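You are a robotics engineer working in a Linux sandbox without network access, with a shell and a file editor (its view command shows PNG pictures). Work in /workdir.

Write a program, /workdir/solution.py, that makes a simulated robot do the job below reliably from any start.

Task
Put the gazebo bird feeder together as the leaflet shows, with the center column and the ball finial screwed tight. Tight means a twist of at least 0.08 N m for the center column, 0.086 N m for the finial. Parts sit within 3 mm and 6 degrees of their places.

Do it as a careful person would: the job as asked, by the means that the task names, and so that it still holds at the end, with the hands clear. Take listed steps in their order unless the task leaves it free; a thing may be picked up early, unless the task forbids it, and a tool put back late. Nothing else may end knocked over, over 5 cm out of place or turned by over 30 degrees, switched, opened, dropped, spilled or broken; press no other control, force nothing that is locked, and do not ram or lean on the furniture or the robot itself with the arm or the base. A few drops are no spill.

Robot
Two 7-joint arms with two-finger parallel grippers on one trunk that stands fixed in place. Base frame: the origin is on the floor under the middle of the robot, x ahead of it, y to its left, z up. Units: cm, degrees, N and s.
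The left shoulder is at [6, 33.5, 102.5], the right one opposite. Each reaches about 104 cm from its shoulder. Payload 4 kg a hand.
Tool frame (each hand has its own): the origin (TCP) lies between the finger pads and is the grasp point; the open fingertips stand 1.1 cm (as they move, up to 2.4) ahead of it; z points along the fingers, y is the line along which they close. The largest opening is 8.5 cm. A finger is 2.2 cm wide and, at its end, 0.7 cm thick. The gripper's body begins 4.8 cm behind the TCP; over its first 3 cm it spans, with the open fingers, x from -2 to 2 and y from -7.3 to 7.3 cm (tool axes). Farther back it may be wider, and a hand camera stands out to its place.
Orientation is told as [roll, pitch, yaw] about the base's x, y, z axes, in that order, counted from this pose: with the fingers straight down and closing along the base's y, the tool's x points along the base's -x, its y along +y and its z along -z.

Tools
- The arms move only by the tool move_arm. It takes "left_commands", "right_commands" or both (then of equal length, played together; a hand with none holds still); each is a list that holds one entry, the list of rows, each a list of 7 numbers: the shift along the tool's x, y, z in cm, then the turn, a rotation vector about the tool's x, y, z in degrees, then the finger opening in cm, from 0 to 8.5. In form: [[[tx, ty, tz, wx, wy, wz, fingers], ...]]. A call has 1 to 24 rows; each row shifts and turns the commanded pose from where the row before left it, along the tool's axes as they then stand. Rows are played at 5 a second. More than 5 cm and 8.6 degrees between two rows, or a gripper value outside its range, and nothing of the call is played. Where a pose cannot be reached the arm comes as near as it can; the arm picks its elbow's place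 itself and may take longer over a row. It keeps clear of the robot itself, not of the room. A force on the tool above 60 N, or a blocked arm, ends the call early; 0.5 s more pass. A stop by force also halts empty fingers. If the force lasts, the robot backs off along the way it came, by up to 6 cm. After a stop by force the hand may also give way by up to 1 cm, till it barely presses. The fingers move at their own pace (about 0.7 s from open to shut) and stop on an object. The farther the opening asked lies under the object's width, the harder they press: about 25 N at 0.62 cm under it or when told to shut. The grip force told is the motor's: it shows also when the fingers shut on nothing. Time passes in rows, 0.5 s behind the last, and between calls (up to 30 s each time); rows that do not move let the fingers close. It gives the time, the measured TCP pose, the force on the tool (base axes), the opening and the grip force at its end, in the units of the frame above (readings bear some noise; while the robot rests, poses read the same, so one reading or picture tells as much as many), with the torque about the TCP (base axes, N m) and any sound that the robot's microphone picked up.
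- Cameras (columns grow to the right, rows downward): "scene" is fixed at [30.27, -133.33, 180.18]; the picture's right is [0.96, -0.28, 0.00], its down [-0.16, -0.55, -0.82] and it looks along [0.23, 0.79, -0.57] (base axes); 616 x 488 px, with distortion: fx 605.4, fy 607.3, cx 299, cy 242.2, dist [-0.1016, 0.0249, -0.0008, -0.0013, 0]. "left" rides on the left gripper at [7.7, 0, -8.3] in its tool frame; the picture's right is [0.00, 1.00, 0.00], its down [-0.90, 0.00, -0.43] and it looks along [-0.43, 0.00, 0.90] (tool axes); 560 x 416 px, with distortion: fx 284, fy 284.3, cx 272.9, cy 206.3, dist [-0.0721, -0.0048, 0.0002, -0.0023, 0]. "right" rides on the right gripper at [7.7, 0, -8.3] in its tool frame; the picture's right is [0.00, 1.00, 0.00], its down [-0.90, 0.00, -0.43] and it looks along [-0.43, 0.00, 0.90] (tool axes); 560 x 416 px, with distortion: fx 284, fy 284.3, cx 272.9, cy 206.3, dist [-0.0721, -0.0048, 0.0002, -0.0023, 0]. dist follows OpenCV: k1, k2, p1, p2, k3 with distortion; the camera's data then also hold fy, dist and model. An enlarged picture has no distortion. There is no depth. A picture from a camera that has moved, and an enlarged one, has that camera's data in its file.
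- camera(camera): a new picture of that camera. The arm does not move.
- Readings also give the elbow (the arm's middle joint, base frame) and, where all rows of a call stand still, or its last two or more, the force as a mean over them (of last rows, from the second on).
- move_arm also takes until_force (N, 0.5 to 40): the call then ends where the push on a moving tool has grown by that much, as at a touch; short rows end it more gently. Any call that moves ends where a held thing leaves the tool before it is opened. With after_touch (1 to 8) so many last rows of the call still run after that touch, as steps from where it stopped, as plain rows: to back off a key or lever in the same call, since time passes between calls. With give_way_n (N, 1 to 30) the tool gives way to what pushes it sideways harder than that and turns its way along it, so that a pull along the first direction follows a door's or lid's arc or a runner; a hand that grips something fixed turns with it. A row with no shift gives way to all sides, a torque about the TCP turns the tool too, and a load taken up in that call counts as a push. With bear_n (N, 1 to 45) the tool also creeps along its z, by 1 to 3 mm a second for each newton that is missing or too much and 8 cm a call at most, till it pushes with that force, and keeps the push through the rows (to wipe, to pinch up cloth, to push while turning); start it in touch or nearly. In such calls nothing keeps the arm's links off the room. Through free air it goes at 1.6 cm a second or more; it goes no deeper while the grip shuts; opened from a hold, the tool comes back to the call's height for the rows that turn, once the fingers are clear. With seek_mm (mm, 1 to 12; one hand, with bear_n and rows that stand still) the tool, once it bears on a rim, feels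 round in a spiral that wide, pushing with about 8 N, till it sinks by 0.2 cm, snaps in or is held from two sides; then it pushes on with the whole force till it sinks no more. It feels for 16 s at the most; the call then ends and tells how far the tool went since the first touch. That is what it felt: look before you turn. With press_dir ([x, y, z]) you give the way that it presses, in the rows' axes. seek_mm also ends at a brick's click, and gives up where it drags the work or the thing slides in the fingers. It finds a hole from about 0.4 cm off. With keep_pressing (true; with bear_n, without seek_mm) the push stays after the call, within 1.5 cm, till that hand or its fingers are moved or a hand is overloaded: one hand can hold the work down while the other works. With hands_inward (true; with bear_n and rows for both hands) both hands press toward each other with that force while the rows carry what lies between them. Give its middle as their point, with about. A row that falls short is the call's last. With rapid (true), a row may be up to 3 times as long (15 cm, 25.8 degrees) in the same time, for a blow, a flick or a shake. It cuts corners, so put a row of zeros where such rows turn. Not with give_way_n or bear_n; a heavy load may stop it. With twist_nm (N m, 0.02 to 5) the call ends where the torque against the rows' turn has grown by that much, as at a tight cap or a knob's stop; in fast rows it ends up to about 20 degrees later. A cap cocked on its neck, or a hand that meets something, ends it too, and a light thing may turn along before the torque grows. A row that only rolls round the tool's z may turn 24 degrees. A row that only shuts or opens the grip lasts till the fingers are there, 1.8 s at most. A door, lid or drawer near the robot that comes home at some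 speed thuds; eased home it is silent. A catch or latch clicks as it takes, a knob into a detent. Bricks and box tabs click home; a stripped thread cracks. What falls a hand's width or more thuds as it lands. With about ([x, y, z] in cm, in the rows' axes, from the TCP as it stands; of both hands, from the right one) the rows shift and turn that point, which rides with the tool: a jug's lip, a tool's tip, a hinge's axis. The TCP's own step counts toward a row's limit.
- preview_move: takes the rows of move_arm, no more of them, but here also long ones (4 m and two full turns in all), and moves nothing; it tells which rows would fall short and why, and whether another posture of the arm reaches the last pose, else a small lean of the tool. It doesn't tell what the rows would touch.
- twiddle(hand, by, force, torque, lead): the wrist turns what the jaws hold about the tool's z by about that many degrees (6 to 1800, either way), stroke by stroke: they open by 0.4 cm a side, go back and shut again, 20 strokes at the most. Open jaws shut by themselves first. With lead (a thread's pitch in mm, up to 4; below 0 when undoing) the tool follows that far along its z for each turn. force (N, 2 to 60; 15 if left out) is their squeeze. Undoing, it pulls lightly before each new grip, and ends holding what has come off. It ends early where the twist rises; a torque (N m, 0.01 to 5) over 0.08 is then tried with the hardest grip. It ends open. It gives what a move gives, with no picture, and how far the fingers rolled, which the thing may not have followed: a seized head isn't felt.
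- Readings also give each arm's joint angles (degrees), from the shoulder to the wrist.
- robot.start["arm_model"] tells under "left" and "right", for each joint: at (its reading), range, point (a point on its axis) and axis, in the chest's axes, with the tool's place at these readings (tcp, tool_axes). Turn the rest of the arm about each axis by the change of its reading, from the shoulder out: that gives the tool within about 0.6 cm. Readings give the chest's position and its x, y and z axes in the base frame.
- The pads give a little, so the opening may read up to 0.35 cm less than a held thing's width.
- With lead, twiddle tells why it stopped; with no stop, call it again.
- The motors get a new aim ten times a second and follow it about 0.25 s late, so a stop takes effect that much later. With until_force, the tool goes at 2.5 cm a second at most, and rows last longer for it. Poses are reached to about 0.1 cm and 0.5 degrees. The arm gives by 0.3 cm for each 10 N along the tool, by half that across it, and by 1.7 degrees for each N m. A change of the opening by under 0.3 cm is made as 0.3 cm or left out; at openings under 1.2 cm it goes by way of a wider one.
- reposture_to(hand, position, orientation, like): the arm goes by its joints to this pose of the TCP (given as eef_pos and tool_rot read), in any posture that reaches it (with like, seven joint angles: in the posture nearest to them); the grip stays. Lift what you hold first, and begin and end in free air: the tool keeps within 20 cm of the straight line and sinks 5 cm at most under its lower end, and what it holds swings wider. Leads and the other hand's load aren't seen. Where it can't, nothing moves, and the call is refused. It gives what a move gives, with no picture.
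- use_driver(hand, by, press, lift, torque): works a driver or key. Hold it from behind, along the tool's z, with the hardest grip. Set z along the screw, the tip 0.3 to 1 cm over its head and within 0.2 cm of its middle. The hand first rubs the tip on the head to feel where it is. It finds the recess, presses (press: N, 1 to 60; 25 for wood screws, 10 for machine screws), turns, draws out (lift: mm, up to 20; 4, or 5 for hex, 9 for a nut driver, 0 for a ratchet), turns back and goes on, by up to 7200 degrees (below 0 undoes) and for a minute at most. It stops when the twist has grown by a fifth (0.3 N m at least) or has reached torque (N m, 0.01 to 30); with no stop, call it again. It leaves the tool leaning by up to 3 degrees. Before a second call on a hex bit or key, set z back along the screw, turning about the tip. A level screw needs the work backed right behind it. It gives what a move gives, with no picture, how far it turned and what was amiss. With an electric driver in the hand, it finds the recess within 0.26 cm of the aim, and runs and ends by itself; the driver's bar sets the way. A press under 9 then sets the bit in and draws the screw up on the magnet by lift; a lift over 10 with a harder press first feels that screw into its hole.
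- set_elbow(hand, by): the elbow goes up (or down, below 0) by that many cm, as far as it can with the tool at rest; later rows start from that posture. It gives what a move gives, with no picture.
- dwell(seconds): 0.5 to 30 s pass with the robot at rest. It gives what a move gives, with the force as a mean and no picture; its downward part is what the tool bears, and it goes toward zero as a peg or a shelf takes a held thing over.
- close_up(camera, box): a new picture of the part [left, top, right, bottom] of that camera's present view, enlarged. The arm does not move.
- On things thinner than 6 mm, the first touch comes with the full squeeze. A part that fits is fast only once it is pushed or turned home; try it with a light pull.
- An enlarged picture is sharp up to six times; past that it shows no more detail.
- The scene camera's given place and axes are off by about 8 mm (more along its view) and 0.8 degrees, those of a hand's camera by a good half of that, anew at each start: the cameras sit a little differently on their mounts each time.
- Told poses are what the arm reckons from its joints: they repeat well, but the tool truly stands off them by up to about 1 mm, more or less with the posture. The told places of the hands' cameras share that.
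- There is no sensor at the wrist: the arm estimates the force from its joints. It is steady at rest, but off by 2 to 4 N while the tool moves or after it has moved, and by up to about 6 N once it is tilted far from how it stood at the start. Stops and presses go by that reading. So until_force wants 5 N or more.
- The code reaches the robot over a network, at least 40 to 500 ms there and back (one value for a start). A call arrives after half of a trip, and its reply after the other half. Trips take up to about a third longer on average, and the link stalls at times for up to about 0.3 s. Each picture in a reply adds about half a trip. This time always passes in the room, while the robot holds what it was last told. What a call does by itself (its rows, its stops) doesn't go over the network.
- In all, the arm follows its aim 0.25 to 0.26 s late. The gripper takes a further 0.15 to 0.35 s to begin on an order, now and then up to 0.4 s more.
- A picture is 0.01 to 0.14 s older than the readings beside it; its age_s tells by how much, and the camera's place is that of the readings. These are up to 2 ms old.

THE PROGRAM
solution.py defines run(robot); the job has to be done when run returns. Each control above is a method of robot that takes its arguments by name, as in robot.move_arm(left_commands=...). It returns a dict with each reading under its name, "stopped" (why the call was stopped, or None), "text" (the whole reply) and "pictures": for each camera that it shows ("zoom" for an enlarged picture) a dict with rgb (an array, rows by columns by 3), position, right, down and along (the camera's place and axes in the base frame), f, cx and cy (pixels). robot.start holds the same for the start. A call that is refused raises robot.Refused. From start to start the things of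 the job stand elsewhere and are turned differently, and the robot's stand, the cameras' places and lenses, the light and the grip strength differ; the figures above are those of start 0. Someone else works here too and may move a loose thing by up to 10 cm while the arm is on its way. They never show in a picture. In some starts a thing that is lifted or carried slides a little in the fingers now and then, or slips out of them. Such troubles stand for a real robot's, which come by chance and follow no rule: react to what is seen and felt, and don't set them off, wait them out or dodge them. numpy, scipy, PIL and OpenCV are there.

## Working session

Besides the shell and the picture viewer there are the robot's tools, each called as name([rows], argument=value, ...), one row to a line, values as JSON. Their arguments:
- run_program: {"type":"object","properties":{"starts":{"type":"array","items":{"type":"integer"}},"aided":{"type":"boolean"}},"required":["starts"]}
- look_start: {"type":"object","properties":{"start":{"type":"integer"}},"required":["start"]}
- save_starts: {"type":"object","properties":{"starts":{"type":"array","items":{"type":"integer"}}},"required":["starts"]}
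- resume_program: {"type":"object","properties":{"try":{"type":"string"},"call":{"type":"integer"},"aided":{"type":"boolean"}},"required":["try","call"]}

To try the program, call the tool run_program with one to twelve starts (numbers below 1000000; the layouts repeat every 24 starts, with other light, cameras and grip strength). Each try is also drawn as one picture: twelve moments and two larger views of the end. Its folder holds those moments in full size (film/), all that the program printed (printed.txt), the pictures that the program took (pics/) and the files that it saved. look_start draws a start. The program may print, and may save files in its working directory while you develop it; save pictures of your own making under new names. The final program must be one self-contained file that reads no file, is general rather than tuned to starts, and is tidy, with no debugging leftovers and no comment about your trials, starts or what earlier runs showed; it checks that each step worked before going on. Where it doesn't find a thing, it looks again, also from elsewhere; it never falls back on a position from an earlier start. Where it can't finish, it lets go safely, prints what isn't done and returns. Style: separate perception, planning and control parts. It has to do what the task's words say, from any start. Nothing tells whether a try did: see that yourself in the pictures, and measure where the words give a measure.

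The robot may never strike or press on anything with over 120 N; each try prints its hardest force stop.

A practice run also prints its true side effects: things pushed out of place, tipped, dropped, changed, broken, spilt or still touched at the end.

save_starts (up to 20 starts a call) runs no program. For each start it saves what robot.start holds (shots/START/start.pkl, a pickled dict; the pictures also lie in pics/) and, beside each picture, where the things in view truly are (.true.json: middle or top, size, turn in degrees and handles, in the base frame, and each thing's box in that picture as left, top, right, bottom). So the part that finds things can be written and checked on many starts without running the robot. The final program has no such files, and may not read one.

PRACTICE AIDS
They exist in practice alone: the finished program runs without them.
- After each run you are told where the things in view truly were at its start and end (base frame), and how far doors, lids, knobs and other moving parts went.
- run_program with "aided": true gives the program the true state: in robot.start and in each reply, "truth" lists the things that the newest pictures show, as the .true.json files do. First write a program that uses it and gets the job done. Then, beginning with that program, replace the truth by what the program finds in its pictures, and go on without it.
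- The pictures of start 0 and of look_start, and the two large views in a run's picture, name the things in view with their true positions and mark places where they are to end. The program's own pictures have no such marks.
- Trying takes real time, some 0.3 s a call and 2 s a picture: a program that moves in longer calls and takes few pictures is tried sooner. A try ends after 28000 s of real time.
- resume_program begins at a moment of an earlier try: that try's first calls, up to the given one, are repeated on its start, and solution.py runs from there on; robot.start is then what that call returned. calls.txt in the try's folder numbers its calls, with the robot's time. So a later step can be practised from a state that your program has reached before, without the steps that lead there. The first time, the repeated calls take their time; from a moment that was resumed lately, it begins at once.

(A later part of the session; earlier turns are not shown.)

View /workdir/runs/059_start230/film.png

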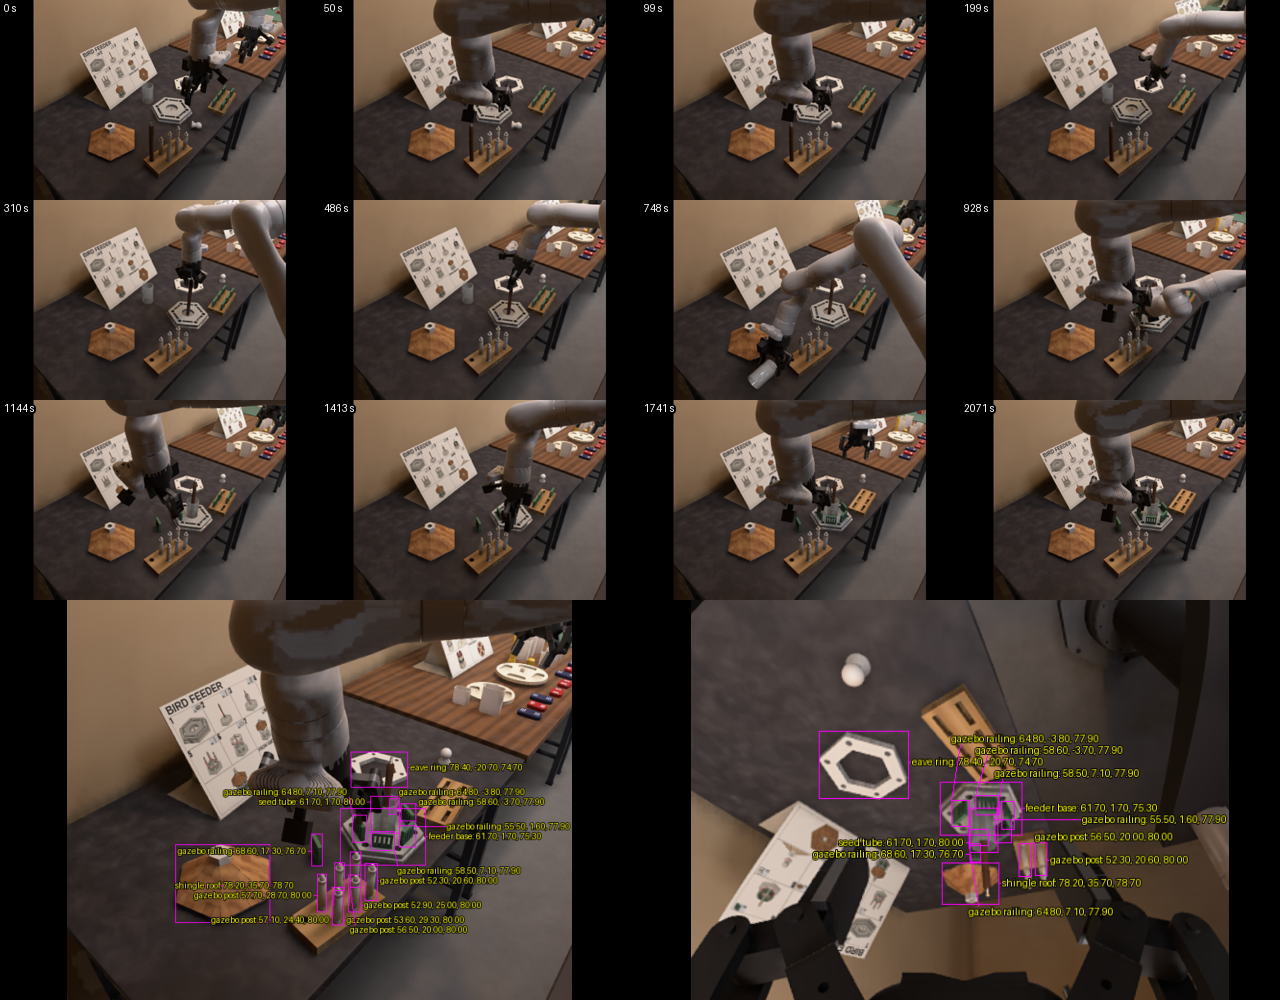

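```bash
cd /workdir && cat src/30_planning.py
```

```text
# ======================================================================================================
# Planning: which arm takes a part how, where the base should stand, and by which way a hand travels
# ======================================================================================================

SIDES = {"left": 1, "right": -1}
UPPER_ARM, FOREARM, WRIST_TO_TCP = 42.08, 31.43, 30.95
SHOULDER_LEAN, ELBOW_SWIVEL = 1, 2
CAMERA_ON_TOOL = Frame((7.7, 0, -8.3), np.array([(0, 1, 0), (-0.903, 0, -0.43), (-0.43, 0, 0.903)]).T)
STAND_OFF = Frame(UP * -7.0)
LIFT = 3.5
TRAVEL_CLEARANCE = 2.0
ARM_THICKNESS = 13.0


@dataclass
class Grasp:
    """The tool's placement on a part, the part's width there, and the opening to come and go with."""
    tool: Frame
    width: float
    opening: float
    cost: float


def pinches(point, azimuth, tilts, width, play, below=9.0, beyond=9.0, stance=Frame(), risk=0.0):
    """Grasps about a point of a part in that stance, with the fingertips at most that far below and beyond it."""
    grasps = []
    for tilt, flip in itertools.product(tilts, (0, 180)):
        cos, sin, _ = np.maximum(abs(heading(tilt)), 1e-6)
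        overlap = min(1.85, (below - 1.1 * sin) / cos, (beyond - 1.1 * cos) / sin)
        tool = tool_frame(point, azimuth, tilt) * Frame.upright(UP * (overlap - fingertip(width)), flip)
        grasps.append(Grasp(stance.inverse() * tool, width, round(width + play, 1), risk + tilt / 100 + flip / 600))
    return grasps


def crosswise(heights, azimuth, width, play, beyond, stance=Frame()):
    """Grasps across a part on its side, at these distances from its foot."""
    return [grasp for z in heights
            for grasp in pinches(UP * z, azimuth, range(60, 121, 15), width, play, beyond=beyond, stance=stance)]


def on_ring(azimuth, tilt):
    """Grasps on a side of the ring, as far back from its middle as leaves the inner finger clear of the next side."""
    back = min(1.1, 1.7 - 1.2 * np.tan(np.radians(tilt)))
    return pinches((0, 6.235, 0.9) - back * heading(azimuth), azimuth, [tilt], 2.77, 1.1, below=0.7)


ANY_TILT, REACHING_TILTS = range(0, 76, 15), (15, 30, 37, 45, 52, 60)
GRASPS = {
    BASE: [grasp for way in (0, 180) for grasp in pinches((0, 5.45, 2.0), way, (0, 15, 30, 37, 43), 5.6, 1.2, 0.6)],
    COLUMN: pinches((0, 0, 17.4), 0, ANY_TILT, 1.6, 1.6),
    TUBE: pinches((0, 0, 8.0), 0, (45, 55, 65, 75, 90), 5.6, 2.0),
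    RAILING: pinches((-1.25, 0, 4.6), 0, (33, 40, 47), 0.9, 0.7, below=1.5),
    POST: pinches((0, 0, 8.6), 0, ANY_TILT, 1.6, 1.4),
    RING: [grasp for way in (0, 180) for tilt in REACHING_TILTS for grasp in on_ring(way, tilt)],
    ROOF: pinches((0, 0, 8.7), 0, (0, *REACHING_TILTS), 3.81, 1.6, below=1.15),
    FINIAL: pinches((0, 0, 3.1), 0, ANY_TILT, 3.2, 1.6, below=1.9),
}
RESCUE_GRASPS = {
    COLUMN: crosswise((3, 6, 9, 12, 15, 17.4), 0, 1.6, 1.2, 0.6),
    TUBE: crosswise((2, 4.8, 7.6), 0, 5.6, 1.4, 1.5)
    + pinches((0, 0, 4.8), 0, range(45, 136, 15), 5.6, 1.2, beyond=0.7, risk=2),
    RAILING: crosswise((1.1, 2.7, 4.3), 90, 4.6, 0.9, 0.3)
    + crosswise((1.1, 2.3, 3.5), 90, 5.4, 0.9, 0.3, RAILING_ON_END)
    + pinches((0, 0, 4.6), 0, (0, 20), 0.9, 1.0, below=1.0)
    + [grasp for stance, top in ((RAILING_ON_END, 3.8), (Frame(UP * 5.4, FINGERS_DOWN), 4.6)) for way in (0, 180)
       for grasp in pinches(UP * top - 1.2 * heading(way), way, (0, 25, 50, 75), 0.9, 1.0, 1.2, 1.2, stance)],
    POST: crosswise((1, 3.5, 6, 8.4), 0, 1.6, 1.1, 0.6) + pinches((0, 0, 1), 0, (135, 160, 180), 1.6, 1.2),
    FINIAL: pinches((0, 0, 3.1), 0, range(30, 136, 15), 3.2, 1.4, beyond=1.35)
    + pinches((0, 0, 3.1), 0, (75, 90, 105), 3.2, 1.4, beyond=0.8, risk=2)
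    + pinches((0, 0, 0.3), 0, (145, 155), 3.6, 1.4, beyond=1.45, risk=3)
    + pinches((0, -2.35, 1.8), 0, (0, 7.5), 4.7, 1.2, below=0.75, stance=lying(1.8), risk=2),
}


@dataclass
class Step:
    """A part's seat in the base's frame.

    The part comes straight down from entry and first meets its mate at engage. If it has a thread, it comes to
    rest that much too high, about so many turns take it down, and it is tight at that twist, in N m.
    """
    kind: Kind
    seat: Frame
    entry: float
    engage: float
    thread: float = 0.0
    turns: float = 0.0
    twist: float = 0.0


STEPS = [Step(COLUMN, Frame(UP * FLOOR), 3.5, 1.2, thread=0.5, turns=3.5, twist=0.08),
         Step(TUBE, Frame(UP * FLOOR), 22.5, 1.4),
         *(Step(RAILING, seat, 6.5, 1.4) for seat in RAILING_SEATS),
         *(Step(POST, seat, 7.2, 1.4) for seat in POST_SEATS),
         Step(RING, Frame(UP * (FLOOR + 9.6)), 13.1, 1.2),
         Step(ROOF, Frame(UP * (FLOOR + 10.2)), 12.5, 0.9),
         Step(FINIAL, Frame(UP * (FLOOR + 19.5)), 3.4, 1.3, thread=0.6, turns=6.5, twist=0.086)]


def shoulder(side):
    return np.array([6.0, 33.0 * SIDES[side], 102.5])


def corner_angle(a, b, opposite):
    """The angle between the sides a and b of a triangle."""
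    return arccos((a ** 2 + b ** 2 - opposite ** 2) / (2 * a * b))


def posture(side, tools):
    """The joint angles that reach the tool placements with the elbow up, and how far the wrist is from the shoulder."""
    wrist = tools.p - WRIST_TO_TCP * tools.z - shoulder(side)
    stretch, swing = length(wrist), bearing(wrist)
    rise = arccos(wrist[..., 2] / stretch) - corner_angle(UPPER_ARM, stretch, FOREARM)
    bend = 180 - corner_angle(UPPER_ARM, FOREARM, stretch)
    pitch, hinge = heading(rise + bend), heading(swing + 90)
    forearm = heading(swing) * pitch[..., 1:2] + UP * pitch[..., :1]
    hand = np.stack([np.cross(hinge, forearm), hinge, forearm], -2) @ tools.R
    sign = SIDES[side]
    return np.stack([-sign * swing, rise, 0 * rise, bend, sign * bearing(hand[..., 2]), arccos(hand[..., 2, 2]),
                     -sign * bearing(hand[..., 2, :])], -1), stretch


def reached_by(side, joints):
    """The tool placements at these joint angles."""
    frame = Frame(shoulder(side))
    twists, bends = (SIDES[side] * joints[..., ::2] * (-1, 1, 1, 1)).T, joints[..., 1::2].T
    for twist, bend, link in zip(twists, bends, (UPPER_ARM, FOREARM, WRIST_TO_TCP)):
        frame = frame * spin(twist) * Frame(R=turn(along(Y_AXIS, bend))) * Frame(UP * link)
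    return frame * spin(twists[3] + 180)


def limbs(side, tools, elbows=None):
    """Points along the arm's middle line, and its camera. Unless told otherwise, the elbow is up."""
    if elbows is None:
        joints = posture(side, tools)[0]
        swing, lean = heading(-SIDES[side] * joints[..., 0]), heading(joints[..., SHOULDER_LEAN])
        elbows = shoulder(side) + UPPER_ARM * (swing * lean[..., 1:2] + UP * lean[..., :1])
    chain = [shoulder(side), elbows, tools.p - WRIST_TO_TCP * tools.z, tools.p, (tools * CAMERA_ON_TOOL).p]
    return np.concatenate([np.linspace(a, b, 7, axis=-2) for a, b in zip(chain, chain[1:])], -2)


def arm_gap(side, tools, other_limbs):
    """For each tool placement, the room between this arm and the other."""
    return length(limbs(side, tools)[..., None, :] - other_limbs).min((-1, -2)) - ARM_THICKNESS


def penalty(value, easy, limit):
    """Nothing up to easy, then growing to 3 at the limit, and infinite past it."""
    share = np.maximum((value - easy) / (limit - easy), 0)
    return np.where(share > 1, np.inf, 3 * share ** 2)


def strain(side, tools):
    """How awkward the tool placements are for that arm: near full stretch, a straight wrist or a joint's end."""
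    joints, stretch = posture(side, tools)
    twist, bend, roll = np.moveaxis(abs(joints[..., 4:]), -1, 0)
    return (penalty(stretch, 62, 71.8) + penalty(stretch, 40, 30) + penalty(twist, 80, 145)
            + penalty(bend, 45, 18) + penalty(bend, 100, 114) + penalty(roll, 110, 162))


def skins(things):
    return np.vstack([thing.skin for thing in things] + [np.zeros((0, 3))])


def near(points, centre, radius):
    return points[length(points - centre) < radius]


def clearance(shape, frames, points, enough=3.0):
    """For each placement of the shape, its distance from the nearest of the points."""
    low, high = shape.corners.min(0) - enough, shape.corners.max(0) + enough
    gaps = np.full(len(frames), enough)
    for i, frame in enumerate(frames):
        local = frame.into(points)
        local = local[((local > low) & (local < high)).all(1)]
        if len(local):
            gaps[i] = min(enough, shape.distance(local).min())
    return gaps


def toppled(part):
    return part.frame.z[2] < 0.95


class Holds:
    """The grasps that suit these parts of one kind, and their tool placements for each turn that leaves it alike."""

    def __init__(self, *parts):
        kind = parts[0].kind
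        self.grasps = GRASPS[kind] + (RESCUE_GRASPS.get(kind, []) if any(map(toppled, parts)) else [])
        turns = spin(np.arange(0, 360, kind.period or 15))
        self.tools = turns[None] * Frame.join([grasp.tool for grasp in self.grasps])[:, None]


def reach_cost(side, tools, rise):
    """How awkward it is to come to each tool placement and rise from it, with the other hand parked."""
    wrist_across = -SIDES[side] * (tools.p - WRIST_TO_TCP * tools.z)[..., 1]
    return (np.maximum.reduce([strain(side, t) for t in (tools, tools * STAND_OFF, tools.shifted(UP * rise))])
            + penalty(wrist_across, 14, 28))


def crowding(grasp, tools, rise, points):
    """How near the hand comes to the points as it closes in on each placement and rises from it."""
    open_hand, shut_hand = hand_kind(grasp.opening).shape, hand_kind(round(grasp.width, 1)).shape
    gaps = np.where(headroom(shut_hand, tools) > 0.1, 3.0, 0.0)
    stations = [(open_hand, tools * Frame(STAND_OFF.p * share)) for share in (0, 0.3, 0.6, 1)]
    stations += [(shut_hand, tools.shifted(UP * height)) for height in np.arange(rise, 0, -3)]
    for shape, frames in stations:
        clear = gaps > 0.15
        gaps[clear] = np.minimum(gaps[clear], clearance(shape, frames[clear], points, 1.5))
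    return penalty(gaps, 1.5, 0.15)


def hold_costs(holds, frame, rise, points):
    """What it costs to take or leave a part that is placed so: by arm, grasp and turn."""
    tools = frame * holds.tools
    costs = np.array([reach_cost(side, tools, rise) for side in SIDES]) + penalty(abs(tools.R[..., 2, 1]), 0.1, 0.9)
    for g, grasp in enumerate(holds.grasps):
        reached = np.isfinite(costs[:, g]).any(0)
        if reached.any():
            costs[:, g, reached] += crowding(grasp, tools[g][reached], rise, points) + grasp.cost / 2
    return costs


def pick_costs(part, things, rise=LIFT, holds=None):
    frame = grounded(part.kind.shape, part.frame)
    return hold_costs(holds or Holds(part), frame, rise, skins(t for t in things if t is not part))


def at_hand(part, things):
    return np.isfinite(pick_costs(part, things)).any()


@dataclass
class Transfer:
    side: str
    part: Thing
    grasp: Grasp
    pick: Frame
    place: Frame
    goal: Frame
    cost: float


def plan_transfer(parts, goals, rise, things):
    """The best way to bring one of the parts to the first goal that leaves handy parts for the other goals, or None."""
    holds, points, plans = Holds(*parts), skins(t for t in things if [t] != parts), []
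    picking = [(part, part.frame * holds.tools, pick_costs(part, things, holds=holds)) for part in parts]
    for goal in goals:
        places, place_costs = goal * holds.tools, hold_costs(holds, goal, rise, points)
        for part, picks, costs in picking:
            turning = arccos((np.einsum("gaij,gbij->gab", picks.R, places.R) - 1) / 2)
            costs = costs[..., None] + place_costs[:, :, None] + turning / 200
            s, g, a, b = best = np.unravel_index(costs.argmin(), costs.shape)
            plans.append(Transfer(list(SIDES)[s], part, holds.grasps[g], picks[g, a], places[g, b], goal, costs[best]))
    costs = np.reshape([plan.cost for plan in plans], (len(goals), -1))
    plan = plans[linear_sum_assignment(np.minimum(costs, [[100]] + [[15]] * len(goals[1:])) ** 2)[1][0]]
    return plan if np.isfinite(plan.cost) else None


def plan_step(steps, site, things, parts):
    """The transfer for the first of the steps, with the base at that site, or None."""
    goals = [site * step.seat for step in steps if step.kind is steps[0].kind]
    return plan_transfer(parts, goals, steps[0].entry, things)


def plan_place(side, tool, part, grasp, goal, rise, things):
    """The tool placement that sets a part, as it now sits in the hand, on the goal, or None."""
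    relative, period = (goal.inverse() * part.frame).R, part.kind.period
    yaw = bearing(np.array([relative[0, 0] + relative[1, 1], relative[1, 0] - relative[0, 1]]))
    turns = wrap(np.arange(0, 360, period or 15))
    tools = goal * spin(turns + (round(yaw / period) * period if period else yaw)) * (part.frame.inverse() * tool)
    points, hand, nearest = skins(t for t in things if t is not part), hand_kind(grasp.opening).shape, tools[0]
    poised = length((nearest.p - tool.p)[:2]) < 4 and length(turn_of(nearest.R @ tool.R.T)) < 25
    clear = clearance(hand, nearest[None], points)[0] > -0.15 and headroom(hand, nearest) > -0.5
    if poised and clear and posture(side, nearest)[1] < 72.3:
        return nearest
    costs = reach_cost(side, tools, rise) + crowding(grasp, tools, rise, points) + abs(turns) / 200
    return tools[costs.argmin()] if np.isfinite(costs.min()) else None


def free_places(part, things):
    """For one roomy spot on the table after another, the ways in which the part could rest there."""
    points = skins(t for t in things if t is not part)
    aside = abs(WORK_AREA[:, 1] - np.mean([t.frame.p[1] for t in things if t.kind.contents] or 0))
    inside = np.minimum(WORK_AREA[:, 0] - points[:, 0].min() - 2, TABLE_BESIDE_RACKS - aside)
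    spots, inside = WORK_AREA[inside > 0], inside[inside > 0]
    far = np.min([length((spots - shoulder(side))[:, :2]) for side in SIDES], 0)
    room = length((spots[:, None] - points[::4])[..., :2]).min(1)
    options = []
    for rest in part.kind.rests:
        ways = spin(rest_yaws(part.kind, rest, 45)) * centred(part.kind, rest)
        size = max(length(ways[0].out(part.kind.shape.skin)[:, :2]).max(), 3)
        merits = np.minimum(room, size + 8) - 0.03 * length(spots - part.frame.p) - 0.5 * np.maximum(far - 66, 0)
        options.append((ways, np.where(inside > size, merits, -np.inf)))
    for _ in range(7):
        frames = Frame.join([ways.shifted(spots[merits.argmax()]) for ways, merits in options])
        yield frames[clearance(part.kind.shape, frames, points) > 2]
        for _, merits in options:
            merits[length(spots - spots[merits.argmax()]) < 9] = -np.inf


def unsteadiness(kind, frame):
    """Nothing for a slender part that lies flat, and for any other that stands upright."""
    return 0 if frame.R[2, 1 if kind in (COLUMN, RAILING, POST) else 2] > 0.9 else 3


def plan_aside(part, goal, rise, things, later, limit=np.inf, stages=2):
    """A transfer of the part to a free spot from which it can go to the goal among the later things, or None.
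< truncated lines 310-359 >
...e.shifted(along(heading(way), np.arange(2.5, 21, 2)))
        goals = goals[np.minimum.accumulate((clearance(shape, goals, points) > room) & (inland(shape, goals) > 6))]
        costs = [taking_cost(Thing(part.kind, goal), others) + 0.2 * i for i, goal in enumerate(goals)]
        for hook, side in itertools.product(hooks(part, way), SIDES) if np.isfinite(costs).any() else ():
            goal = goals[int(np.argmin(costs))]
            tools = hook.tool.shifted(along(goal.p - part.frame.p, np.linspace(0, 1, 5)))
            cost = min(costs) + hook.cost + reach_cost(side, tools, 0).max()
            if np.isfinite(cost):
                cost += crowding(hook, tools, 0, points).max() + crowding(hook, tools[:1], 0, part.skin)[0]
                plans.append(Transfer(side, part, hook, tools[0], tools[-1], goal, cost))
    return min((plan for plan in plans if np.isfinite(plan.cost)), key=lambda plan: plan.cost, default=None)


def best_stroke(costs):
    """Of costs by turn, 15 degrees apart: the cost, first turn and sweep of the best run of turns to screw through.

    A quarter turn is best: what crept along the pads in one stroke is brought back to the middle by the next grip.
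    """
    worst, runs = costs, []
    for count in range(1, 7):
        worst = np.maximum(worst, np.roll(costs, count, -1))
        runs.append(worst + 30 / count - 5)
    runs = np.stack(runs, -1).reshape(costs.shape[:-1] + (-1,))
    first, count = np.divmod(runs.argmin(-1), 6)
    return runs.min(-1), first, 15.0 * (count + 1)


def plan_strokes(part, things):
    """The arm, grasp, first tool placement and clockwise sweep to screw the upright part down with, or None."""
    holds, points = Holds(part), skins(t for t in things if t is not part)
    costs, first, sweep = best_stroke(hold_costs(holds, Frame(part.frame.p), 0, points))
    s, g = best = np.unravel_index(costs.argmin(), costs.shape)
    if np.isfinite(costs[best]):
        return list(SIDES)[s], holds.grasps[g], holds.tools[g, first[best]], sweep[best]
    return None


def site_costs(sites, base, steps, things):
    """For each place of the base, how awkward the steps would be there."""
    total, built, waiting = np.zeros(len(sites)), list(base.family), [t for t in things if t not in base.family]
    for step in steps:
        holds, points = Holds(Thing(step.kind, step.seat)), skins(built)
        tools = step.seat * holds.tools
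        snug = np.array([crowding(grasp, base.frame * t, step.entry, points) for grasp, t in zip(holds.grasps, tools)])
        fixed = np.array([snug, snug])
        if step.kind is not FINIAL:
            part = next(t for t in waiting if t.kind is step.kind)
            waiting.remove(part)
            fixed += 0 if toppled(part) else pick_costs(part, waiting).min(2, keepdims=True)
        best = np.full(len(sites), 12.0)
        for side, costs in zip(SIDES, fixed):
            fair = costs < fixed.min() + 4
            if fair.any():
                reaching = reach_cost(side, sites[:, None] * tools[fair], step.entry)
                best = np.minimum(best, (reaching + costs[fair]).min(1))
        total += best ** 2
        if step.turns:
            strokes = [best_stroke(reach_cost(side, sites[:, None, None] * tools, 0))[0].min(1) for side in SIDES]
            total += 3 * np.minimum(np.min(strokes, 0), 12) ** 2
        if step.kind is RAILING:
            tall = skins(waiting)
            tall = tall[tall[:, 2] > TABLE + 8]
            total += np.minimum(penalty(length((sites.p[:, None] - tall)[..., :2]).min(1), 17, 13), 12)
        built.append(Thing(step.kind, base.frame * step.seat))
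    return total


def plan_site(base, steps, things):
    """How to shift the base to where the steps are easiest and it hems no part in, or None if it stands well enough."""
    others = [t for t in things if t not in base.family]
    points = skins(others)
    shifts = np.mgrid[-24:7:2, -24:25:2, 0:1].reshape(3, -1).T
    spots = base.frame.p + shifts
    spots = spots[(spots[:, 0] > points[:, 0].min() + 11) & (length((spots[:, None] - points)[..., :2]).min(1) > 10)]
    turns = np.arange(-85, 86, 10) if base.riders else np.arange(-25, 26, 10)
    sites = Frame.join([base.frame, Frame.upright(spots[:, None], base.frame.yaw + turns)])
    sites = sites[np.r_[True, clearance(BASE.shape, sites[1:], points) > 1.8]]
    costs = site_costs(sites, base, steps, things) + np.r_[0, 12 + 0.5 * length(sites.p[1:] - base.frame.p)]
    handle = base.riders[0] if base.riders else base
    holds, seat = Holds(handle), base.frame.inverse() * handle.frame
    grip_costs = pick_costs(handle, others + base.family, 0)
    elbow_room = min(1.2, clearance(BASE.shape, sites[:1], points)[0] - 0.1)
    fallen = [t for t in others if toppled(t) and t.kind is not FINIAL]
    singles = [t for t in others if (t.kind in (TUBE, FINIAL) or t in fallen) and at_hand(t, others)]
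    parts = [t for t in others if t.kind is steps[0].kind and t not in fallen and at_hand(t, others)]
    open_sites = (i for i in np.argsort(costs)
                  if clearance(BASE.shape, between(base.frame, sites[i], 12), points).min() > elbow_room)
    for i in itertools.islice(open_sites, 120):
        later = others + [Thing(t.kind, sites[i] * base.frame.inverse() * t.frame) for t in base.family]
        if not all(at_hand(t, later) for t in singles) or parts and not plan_step(steps[:1], sites[i], later, parts):
            continue
        if i == 0:
            break
        shift_costs = grip_costs + hold_costs(holds, sites[i] * seat, 0, points)
        s, g, a = best = np.unravel_index(shift_costs.argmin(), shift_costs.shape)
        if np.isfinite(shift_costs[best]):
            hold = seat * holds.tools[g, a]
            return Transfer(list(SIDES)[s], base, holds.grasps[g], base.frame * hold, sites[i] * hold, sites[i], 0)
    return None


def between(start, goal, shares):
    """Placements on the straight way: at these shares of it, or so many evenly spaced."""
    shares = np.arange(1, shares + 1) / shares if np.isscalar(shares) else shares
    return Frame(start.p + along(goal.p - start.p, shares), turn(along(turn_of(goal.R @ start.R.T), shares)) @ start.R)


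def effort(start, goal):
    """The length of a move, with 2 degrees counted as 1 cm."""
    return np.hypot(length(goal.p - start.p), arccos(((start.R * goal.R).sum((-1, -2)) - 1) / 2) / 2)


def waypoints(side, ends, count, ahead):
    """Tool placements drawn by chance.

    They lie a little inward of the ends, over the straight way, in easy postures, and over the way of the joints.
    """
    end = ends[DICE.integers(2, size=count)]
    close = Frame(end.p + 6 * unit(shoulder(side) - end.p) + DICE.normal(0, 4, (count, 3)),
                  turn(DICE.normal(0, (8, 8, 25), (count, 3))) @ end.R)
    shifts = DICE.uniform((-14, -12, 0), (2, 12, 24), (2 * count, 3)) + X_AXIS * ahead
    over = between(*ends, DICE.uniform(0, 1, 2 * count)).shifted(shifts)
    azimuths = bearing(over.p[count:] - shoulder(side)) + DICE.uniform(-110, 110, count)
    easy = tool_frame(over.p[count:], azimuths, DICE.uniform(0, 50, count))
    first, last = posture(side, ends)[0]
    joints = DICE.normal(first + along(last - first, DICE.uniform(0, 1, count)), (5, 5, 0, 5, 5, 5, 5))
    joints[:, SHOULDER_LEAN] -= DICE.uniform(0, 25, count)
    return Frame.join([close, over[:count], easy, reached_by(side, joints)])


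def cheapest_path(side, nodes, toll):
    """The corners of the cheapest way from the first node to the second, on legs that wind the wrist by little.

    Legs are asked for their toll only at need.
    """
    twists, checked = posture(side, nodes)[0][:, 4::2], set()
    costs = np.where(abs(twists[:, None] - twists).sum(-1) < 170, effort(nodes[:, None], nodes[None]) + 6, np.inf)
    for _ in range(1500):
        distances, previous = dijkstra(costs, indices=1, return_predecessors=True)
        if np.isinf(distances[0]):
            break
        path = [0]
        while path[-1] != 1:
            path.append(previous[path[-1]])
        leg = next((leg for leg in zip(path, path[1:]) if leg not in checked), None)
        if leg is None:
            return nodes[path[1:]]
        checked.add(leg)
        costs[leg] = costs[leg[::-1]] = costs[leg] + toll(nodes[leg[0]], nodes[leg[1]])
    return None


def inland(shape, frames):
    return frames.out(shape.corners)[..., 0].mean(-1) - TABLE_FRONT


def peril(shape, frames):
    """How bad a fall from each of these placements would be: the worse, the higher and nearer to the table's edge."""
    height, inside = np.maximum([headroom(shape, frames), inland(shape, frames)], 0)
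    return 8 * np.exp(-inside / (2 + 0.8 * height)) + height / 6


class Trip:
    """A hand's way from the start to the goal, on which neither it nor its load, if it has one, touches anything.

    A strict way, which is tried first, has the full clearance and keeps the load over the table.
    """

    def __init__(self, side, start, goal, hand, load, things, other_limbs):
        self.side, self.points, self.other_limbs = side, skins(things), other_limbs
        self.loads = [(load.kind.shape, start.inverse() * load.frame)] if load else []
        self.bodies = [(hand, Frame())] + self.loads
        self.ends, self.strict = Frame.join([start, goal]), True
        self.room_at_ends, self.strained_ends = self.room(self.ends), strain(side, self.ends) > 2

    def room(self, tools):
        gaps = [np.minimum(clearance(shape, tools * frame, self.points), headroom(shape, tools * frame))
                for shape, frame in self.bodies]
        return np.min(gaps + [arm_gap(self.side, tools, self.other_limbs)], 0)

    def in_bounds(self, tools):
        excused = (self.strained_ends & (effort(tools[:, None], self.ends) < 8)).any(1)
        allowed = np.isfinite(strain(self.side, tools)) | excused & (posture(self.side, tools)[1] < 73.2)
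        for shape, frame in self.loads if self.strict else ():
            allowed &= inland(shape, tools * frame) > min(6, *inland(shape, self.ends * frame)) - 1.5
        return allowed

    def roomy(self, tools):
        widening = self.room_at_ends - 0.35 + 0.15 * np.maximum(effort(tools[:, None], self.ends) - 4, 0)
        return self.room(tools) > np.minimum(TRAVEL_CLEARANCE * (1 if self.strict else 0.5), widening.min(1))

    def toll(self, start, goal):
        """What a straight leg strains the arm; infinite where it cannot be gone."""
        tools = between(start, goal, int(effort(start, goal) / 1.5) + 2)
        passable = self.in_bounds(tools).all() and self.roomy(tools).all()
        return np.minimum(strain(self.side, tools), 3).sum() if passable else np.inf

    def fare(self, start, goal):
        """The length of straight legs, weighted by the load's peril on them."""
        perils = [peril(shape, end * frame) for shape, frame in self.loads for end in (start, goal)]
        return effort(start, goal) * (1 + sum(perils) / 2)

    def safer(self, route):
        """The route with more corners, moved to where they keep the load low and well over the table."""
        corners = [self.ends[0]]
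        for corner in route:
            corners.extend(between(corners[-1], corner, int(effort(corners[-1], corner) / 16) + 1))
        for i in list(range(1, len(corners) - 1)) * 4:
            before, corner, after = corners[i - 1:i + 2]
            trials = corner.shifted(DICE.normal(0, 4, (40, 3)))
            trials = Frame.join([corner, trials[self.in_bounds(trials) & (self.room(trials) > TRAVEL_CLEARANCE + 0.5)]])
            fares = self.fare(before, trials) + self.fare(trials, after)
            prices = {j: fares[j] + self.toll(before, trials[j]) + self.toll(trials[j], after)
                      for j in np.unique([0, *np.argsort(fares)[:6:2]])}
            corners[i] = trials[min(prices, key=prices.get)]
        return corners[1:]

    def plan(self):
        """The corners of the way, or None."""
        nodes = Frame.join([self.ends * STAND_OFF] + [self.ends.shifted(UP * rise) for rise in (4, 8, 13, 19, 26)])
        for count, strict in ((12, True), (40, True), (70, True), (40, False), (70, False)):
            self.strict = strict
            nodes = Frame.join([nodes, waypoints(self.side, self.ends, count, 10 if self.loads and strict else 0)])
            free = nodes[self.in_bounds(nodes) & self.roomy(nodes)]
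            route = cheapest_path(self.side, Frame.join([self.ends, free]), self.toll)
            if route is not None:
                return self.safer(route) if self.loads else route
        return None


def watching(target, azimuth, pitch, distance):
    """Tool placement whose camera, slung under the hand, looks at the target from that side."""
    tool = tool_frame(target, azimuth, 25.45 - pitch)
    return tool * Frame(-CAMERA_ON_TOOL.p - distance * CAMERA_ON_TOOL.z)


def parked(side):
    """Where an idle hand waits, out of the other's way and with the table in view."""
    return tool_frame((50, 38 * SIDES[side], 110), 115 * SIDES[side], -25)


def plan_tour(side, part, eyes, things, other_limbs):
    """Placements, higher than the part could stand, from which that hand sees it from other sides than those eyes."""
    target, hand = part.middle, hand_kind(8.5).shape
    azimuths, pitches, distances = np.mgrid[0:360:20, -45:61:15, 26:47:10].reshape(3, -1)
    tools = watching(target, azimuths, pitches, distances[:, None])
    ahead, tallest = tools.out(hand.corners)[..., 0].max(1), np.ptp(part.kind.shape.skin, axis=0).max()
    tools = tools[(strain(side, tools) < 1) & (arm_gap(side, tools, other_limbs) > 8) & (ahead > 40)
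                  & (headroom(hand, tools) > tallest + 7)]
    tools = tools[clearance(hand, tools, skins(things), 6.0) > 5]
    sights, taken, tour = (tools * CAMERA_ON_TOOL).p - target, [UP] + [unit(eye - target) for eye in eyes], []
    for _ in range(min(len(tools), 3)):
        tour.append(np.argmax(arccos(unit(sights) @ np.transpose(taken)).min(1) / length(sights)))
        taken.append(unit(sights[tour[-1]]))
    return tools[tour]


def plan_lookout(side, tool, part, things, other_limbs):
    """A placement, a straight and roomy way off, from which that hand sees clearly more of the part, or None."""
    points, skin = skins(things), part.skin

    def roomy(way):
        return (strain(side, way).max() < 2.5 and arm_gap(side, way, other_limbs).min() > 8
                and clearance(hand_kind(8.5).shape, way, points, 6.0).min() > 5)

    azimuths, pitches = np.mgrid[70:171:20, 45:76:15].reshape(2, -1)
    lookouts = watching(part.middle, SIDES[side] * azimuths, pitches, 45)
    tools = Frame.join([tool] + [lookout for lookout in lookouts if roomy(between(tool, lookout, 6))])
    seen = [in_sight(eye, skin, [t for t in things if t is not part]).mean() for eye in (tools * CAMERA_ON_TOOL).p]
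    return tools[int(np.argmax(seen))] if seen[0] < 0.6 * max(seen) else None
```

```bash
cd /workdir && cat src/10_kit.py && sed -n 308,345p runs/059_start230/log.txt | cut -c1-220
```

```text
# ======================================================================================================
# The kit's shapes. A part's origin is the middle of its foot; a hexagon has a corner on its x axis.
# ======================================================================================================

TABLE, TABLE_FRONT = 74.0, 48.0
TABLE_BESIDE_RACKS = 47.0  # the table reaches at least this far to each side from midway between the racks
SIX_WAYS = np.arange(0.0, 360.0, 60.0)
FLOOR = 1.2
POST_SEATS = Frame(polygon(7.2, FLOOR))
RAILING_SEATS = Frame.upright(6.235 * heading(SIX_WAYS + 30) + UP * FLOOR, SIX_WAYS + 120)


def base_shape():
    shape = Shape().prism(polygon(10, 0), polygon(10, FLOOR)).prism(polygon(9.4, FLOOR), polygon(9.4, 2.6))
    for hole, slot in zip(polygon(7.2, 2.6), RAILING_SEATS):
        shape.circle(hole, 0.85).loop(slot.out(rectangle(-2.36, 2.36, -0.51, 0.51, 2.6 - FLOOR)))
    return shape.circle(UP * 2.6, 2.89)


def column_shape():
    shape = Shape().cone(0.8, 0, 0.8, 18.8).cone(0.8, 18.8, 0.5, 19.3).cone(0.3, 19.3, 0.3, 20.7)
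    for z, radius in ((0, 0.8), (18.8, 0.8), (19.3, 0.5), (19.3, 0.3), (20.75, 0.23)):
        shape.circle(UP * z, radius)
    return shape


def tube_shape():
    return Shape().cone(2.8, 0, 2.8, 9.6).circle(UP * 0, 2.8).circle(UP * 9.6, 2.8).circle(UP * 9.6, 2.5)


def railing_shape():
    shape = Shape().prism(*box(-2.3, 2.3, -0.45, 0.45, 0, 5.4))
    for x, y in itertools.product((-1.7, -1.3, -0.7, -0.3, 0.3, 0.7, 1.3, 1.7), (-0.45, 0.45)):
        shape.line(np.array([x, y, 2.05]), np.array([x, y, 4.7]))
    return shape


def post_shape():
    shape = Shape().cone(0.8, 0, 0.8, 9.6).cone(0.45, 9.6, 0.45, 10.3).cone(0.45, 10.3, 0.2, 10.8)
    for z, radius in ((0, 0.8), (9.6, 0.8), (10.3, 0.45), (10.8, 0.2)):
        shape.circle(UP * z, radius)
    return shape


def ring_shape():
    shape = Shape()
    rims = np.array([polygon(radius, z) for radius in (8.8, 5.6) for z in (0, 1.4)])
    for rim in rims:
        shape.loop(rim)
    for i, hole in enumerate(polygon(7.2, 1.4)):
        shape.solid(rims[:, [i - 1, i]].reshape(-1, 3)).circle(hole, 0.59)
    return shape


def roof_shape():
    shape = Shape().prism(polygon(10.8, 1.3), polygon(2.2, 7.4)).prism(polygon(2.2, 7.4), polygon(2.2, 9.4))
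    shape.solid(np.vstack([polygon(10.7, 0.8), polygon(10.7, 1.3)]))
    shape.solid(np.vstack([polygon(5.5, 0), polygon(5.5, 0.8)]))
    return shape.loop(polygon(1.0, 9.4))


def finial_shape():
    shape = Shape().cone(1.8, 0, 1.8, 0.4).cone(1.8, 0.4, 1.05, 1.35).cone(1.05, 1.35, 1.05, 1.8).ball(1.6, 3.1)
    return shape.circle(UP * 0, 1.8).circle(UP * 0.4, 1.8)


def leaflet_shape():
    """A board that stands on its long edge and leans back."""
    sheet = Frame(R=turn(Y_AXIS * -60)).out(np.vstack(box(0.2, 29.9, -21.05, 21.05, 0, -0.1)))
    return Shape().loop(sheet[:4]).solid(sheet)


def lying(height, dip=0.0):
    """Placement over the table of a part on its side, with its top end dipping by that angle."""
    return Frame(UP * height, turn(X_AXIS * (90 + dip)))


@dataclass(eq=False)
class Kind:
    """A sort of thing: its looks, the turn about z that leaves it alike (0: any), and the ways it can rest."""
    name: str
    shape: Shape
    colour: str
    period: float
    rests: tuple = (Frame(),)
    contents: tuple = ()


BASE = Kind("base", base_shape(), "white", 60)
COLUMN = Kind("center column", column_shape(), "brown", 0, (lying(0.8), Frame()))
TUBE = Kind("seed tube", tube_shape(), "glass", 0, (Frame(), lying(2.8)))
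RAILING_ON_END = Frame((-2.7, 0, 2.3), turn(Y_AXIS * 90))
RAILING = Kind("railing", railing_shape(), "green", 180, (lying(0.45), Frame(), RAILING_ON_END))
POST = Kind("post", post_shape(), "white", 0, (lying(0.8), Frame()))
RING = Kind("eave ring", ring_shape(), "white", 60)
ROOF = Kind("roof", roof_shape(), "wood", 60)
FINIAL = Kind("finial", finial_shape(), "white", 0, (lying(1.83, 4.2), Frame()))
LEAFLET = Kind("leaflet", leaflet_shape(), "white", 360)
RAILING_RACK = Kind("railing rack", Shape().prism(*box(-9.7, 9.7, -4.1, 4.1, 0, 2.35)), "wood", 180, contents=tuple(
    (RAILING, Frame((x, y, 0.6))) for x in (-6.2, 0, 6.2) for y in (-2.2, 2.2)))
POST_RACK = Kind("post rack", Shape().prism(*box(-11.2, 6.85, -4.3, 4.3, 0, 2.3)), "wood", 360, contents=(
    (COLUMN, Frame((-8.95, 2.1, 0.6))), *((POST, Frame((x, y, 0.6))) for x in (-4.4, 0, 4.4) for y in (-2.1, 2.1))))


def centred(kind, rest):
    """The resting placement, shifted so that the thing's middle lies over the origin."""
    return rest.shifted(-rest.out(kind.shape.skin).mean(0) * (1, 1, 0))


def rest_yaws(kind, rest, step):
    """The turns on the table in which a thing resting so looks different. The leaflet faces its reader."""
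    if kind is LEAFLET:
        return np.arange(-45, 46, step)
    return np.arange(0, max(kind.period, 1) if rest.z[2] > 0.9 else 360, step)


def headroom(shape, frames):
    return frames.out(shape.corners)[..., 2].min(-1) - TABLE


def grounded(shape, frame):
    """The placement, put on the table if it is just over or under it."""
    gap = headroom(shape, frame)
    return frame.shifted(UP * -gap * (gap < 0.3))


def fingertip(opening):
    """How far the fingertips stand ahead of the TCP."""
    return np.interp(opening, (0, 3, 5.6, 8.5), (2.4, 2.3, 1.95, 1.1))


@functools.cache
def hand_kind(opening):
    """The gripper with its camera and the wrist, in the tool frame."""
    tip, gap = fingertip(opening), opening / 2
    shape = Shape().cone(4.6, -36, 4.6, -20).cone(4.0, -20, 3.8, -9.7)
    shape.solid(np.vstack([rectangle(-1.6, 1.6, -1.7, 1.7, -4.8), rectangle(-1.6, 1.6, -5, 5, -9.7)]))
    blocks = [(-5.5, -3, -1.7, 1.7, -11.7, -7.8), (6.3, 10.1, -1.7, 1.7, -11.3, -7.8), (3, 7, -1, 1, -12.2, -9.5),
              (3.6, 8.7, -4.7, 4.7, -17, -13.3)]
    linkage = np.array([(1.2, gap, tip - 3.6), (1.2, gap + 1.35, tip - 3.6), (1.4, gap + 3.05, tip - 4.4),
                        (1.5, 6.5 + 0.16 * gap, tip - 9), (1.5, 6, tip - 10.3), (1.95, 0.7 * gap + 1, tip - 5.6),
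                        (1.95, 1, -8.5)])
    for side in (1, -1):
        blocks += [(-1.1, 1.1, side * gap, side * (gap + 0.75), tip - 0.6, tip),
                   (-1.1, 1.1, side * gap, side * (gap + 1.35), tip - 3.6, tip - 0.6)]
        shape.solid(np.vstack([linkage * (1, side, 1), linkage * (-1, side, 1)]))
    for block in blocks:
        shape.solid(np.vstack(box(*block)))
    return Kind("hand", shape, "black", 360)


class Thing:
    """A thing in the room. Those that sit in it are its riders and move with it."""

    def __init__(self, kind, frame):
        self.kind, self.frame = kind, frame
        self.riders = [Thing(content, frame * seat) for content, seat in kind.contents]

    @property
    def family(self):
        return [self] + self.riders

    @property
    def skin(self):
        return self.frame.out(self.kind.shape.skin)

    @property
    def middle(self):
        skin = self.skin
        return (skin.min(0) + skin.max(0)) / 2

    def move(self, motion):
        motion = Frame(motion.p, turn(turn_of(motion.R)))  # keeps rounding errors from building up
        for thing in self.family:
            thing.frame = motion * thing.frame

    def move_to(self, frame):
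        self.move(frame * self.frame.inverse())


def families(things):
    return [member for thing in things for member in thing.family]


# approach left seed tube [86.24  4.75 73.9 ] yaw 2.7 lean [-0. -0.] pick 123/-55.0/-0.0 place [63.6   0.48 83.01] 90/-55.0/-0.0 cost 1.8 | call 230 real 798
231    l 6r [56.69 12.03 97.98] -56/17.8/5.0 F [-0.  2. -1.] Tz 0.03 g 7.59 0 q [ 11  25 -12  91  -2  47  37] t 572.1  
232    l 9r [63.99 10.43 95.29] -13/12.0/-21.8 F [-1.  1. -0.] Tz 0.3 g 7.59 0 q [  7  39  -7  74 -21  57   9] t 574.9  
233    l 9r [71.23  8.94 92.8 ] 41/-14.0/-35.7 F [ 1.  2. -0.] Tz 0.23 g 7.59 0 q [  3  48  -4  67 -39  55 -22] t 577.5  
234    l 9r [78.56  7.47 90.02] 97/-42.5/-23.4 F [-1.  2. -0.] Tz 0.17 g 7.59 0 q [  4  54  -2  66 -57  43 -55] t 580.2  
235    l 7r [83.09  9.74 86.03] 123/-55.1/0.2 F [-0.  1.  0.] Tz 0.22 g 7.59 0 q [  0  63  -4  61 -69  43 -75] t 582.5  
236    look l 602.5
  track seed tube [86.26  4.6  73.93] yaw 2.7 lean [-0. -0.] moved [ 0.02 -0.15  0.03] [0. 0. 0.] sup ['0.98/130'] 
237    l 10r [85.07  6.31 83.38] 123/-55.1/0.1 F [-0.  2. -0.] Tz 0.23 g 7.59 0 q [  3  68  -4  54 -68  42 -78] t 586.2  
238    l 4r [86.    5.12 82.36] 123/-55.0/-0.4 F [-1.  1.  0.] Tz 0.43 g 7.59 0 q [  4  71  -3  50 -68  42 -80] t 587.9  
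239    l 2r [86.2   4.61 81.98] 123/-55.1/0.1 F [ 0.  1. -0.] Tz 0.31 g 7.59 0 q [  5  72  -3  49 -68  42 -81] t 589.3  
240    l 1r [86.21  4.63 82.03] 123/-55.2/0.1 F [0. 1. 2.] Tz 0.29 g 5.52 23 q [  5  72  -3  49 -68  42 -81] t 591.5  
241    l 7r [86.18  4.64 85.51] 123/-55.1/0.1 F [-0.  2. -1.] Tz 0.1 g 5.49 22 q [  5  68  -2  50 -66  43 -84] t 593.8  
242    l 7r [79.63  5.66 85.37] 112/-54.9/0.2 F [-1.  2. -1.] Tz 0.33 g 5.49 22 q [  2  65  -4  58 -65  51 -73] t 597.6  
243    l 9r [71.37  6.68 87.62] 101/-55.0/-0.2 F [ 1.  1. -0.] Tz 0.17 g 5.49 22 q [ -2  58  -6  70 -62  58 -64] t 600.3  
244    l 16r [ 63.6    7.01 105.19] 91/-55.0/0.3 F [ 0.  1. -0.] Tz 0.29 g 5.49 22 q [ -2  42  -6  69 -53  76 -76] t 604.3  
245    l 7r [ 63.59   0.54 105.54] 90/-54.9/-0.1 F [-0.  2.  1.] Tz 0.45 g 5.49 23 q [  4  43  -6  67 -54  71 -80] t 606.6  
# insert | call 245 real 830
246    look l 303.5
247    look r 537.3
  track base [63.6   0.33 73.75] yaw 15.2 lean [-0.  0.] moved [ 0.   -0.07 -0.  ] [-0. -0. -0.] sup ['0.32/38', '0.80/620'] 
  track seed tube [63.64  2.71 97.76] yaw -28.9 lean [ -0.1 -17.3] moved [0.04 2.18 0.32] [17.3 -0.1  0.1] sup ['0.73/66', '0.58/76'] 
248    l 6r [ 63.65   0.62 105.52] 90/-72.4/0.1 F [-1.  3.  2.] Tz 0.54 g 5.49 23 q [ -5  48 -15  74 -67  71 -63] t 611.0  
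249    l 2r [ 63.58   0.67 104.95] 90/-72.6/-0.2 F [-2.  3.  1.] Tz 0.72 g 5.49 22 q [ -4  48 -14  74 -68  72 -62] t 612.3  
250    l 20r [ 63.59   0.58 100.69] 90/-72.8/-0.1 F [-1.  0. -1.] Tz 0.45 g 5.43 22 q [ -5  52 -14  76 -69  70 -56] t 615.3 stopped in row 11 (left hand): FORCE 
251    l 16r [ 63.58   0.61 100.58] 90/-72.8/-0.2 F [0. 1. 1.] Tz 0.33 g 5.43 22 q [ -5  52 -14  76 -69  70 -56] t 616.8 stopped in row 3 (left hand): FORCE 
!!! MISHAP the seed tube met something on its way down | call 251
# recover | call 251 real 847
252    l 7r [ 63.55   0.61 110.03] 90/-72.7/-0.3 F [-2.  1. -1.] Tz 0.58 g 5.43 21 q [ -4  45 -14  71 -67  74 -68] t 619.1  
253    l 15r [69.86 11.97 98.88] 98/-57.0/2.6 F [-0.  0.  0.] Tz 0.45 g 5.43 21 q [ -7  51  -5  64 -57  73 -74] t 624.1  
254    l 14r [71.   25.31 90.81] 107/-40.6/2.1 F [-1. -0.  0.] Tz 0.32 g 5.43 22 q [ -9  52   4  65 -48  70 -75] t 627.7  
255    l 18r [ 65.95  38.07 106.97] 115/-25.0/-0.2 F [ 1.  2. -1.] Tz 0.14 g 5.43 21 q [-11  37  15  55 -34  88 -91] t 632.1  
256    r 9r [ 63.99 -15.95 102.01] -85/4.9/-0.1 F [0. 1. 0.] Tz 0.01 g 8.51 0 q [  18   45   -1   44    5   92 -104] t 635.1  
257    look r 271.6
258    r 13r [ 58.   -16.06 112.02] 0/27.2/0.3 F [2. 1. 1.] Tz -0.11 g 8.51 0 q [ 12  15 -16  82  18  59 -32] t 639.1  
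259    look r 271.6
260    r 19r [ 59.94  -9.99 101.91] 135/5.1/0.4 F [1. 0. 2.] Tz 0.08 g 8.51 0 q [  6  48 -43  48  26  94  99] t 644.4  
261    look r 271.6
```

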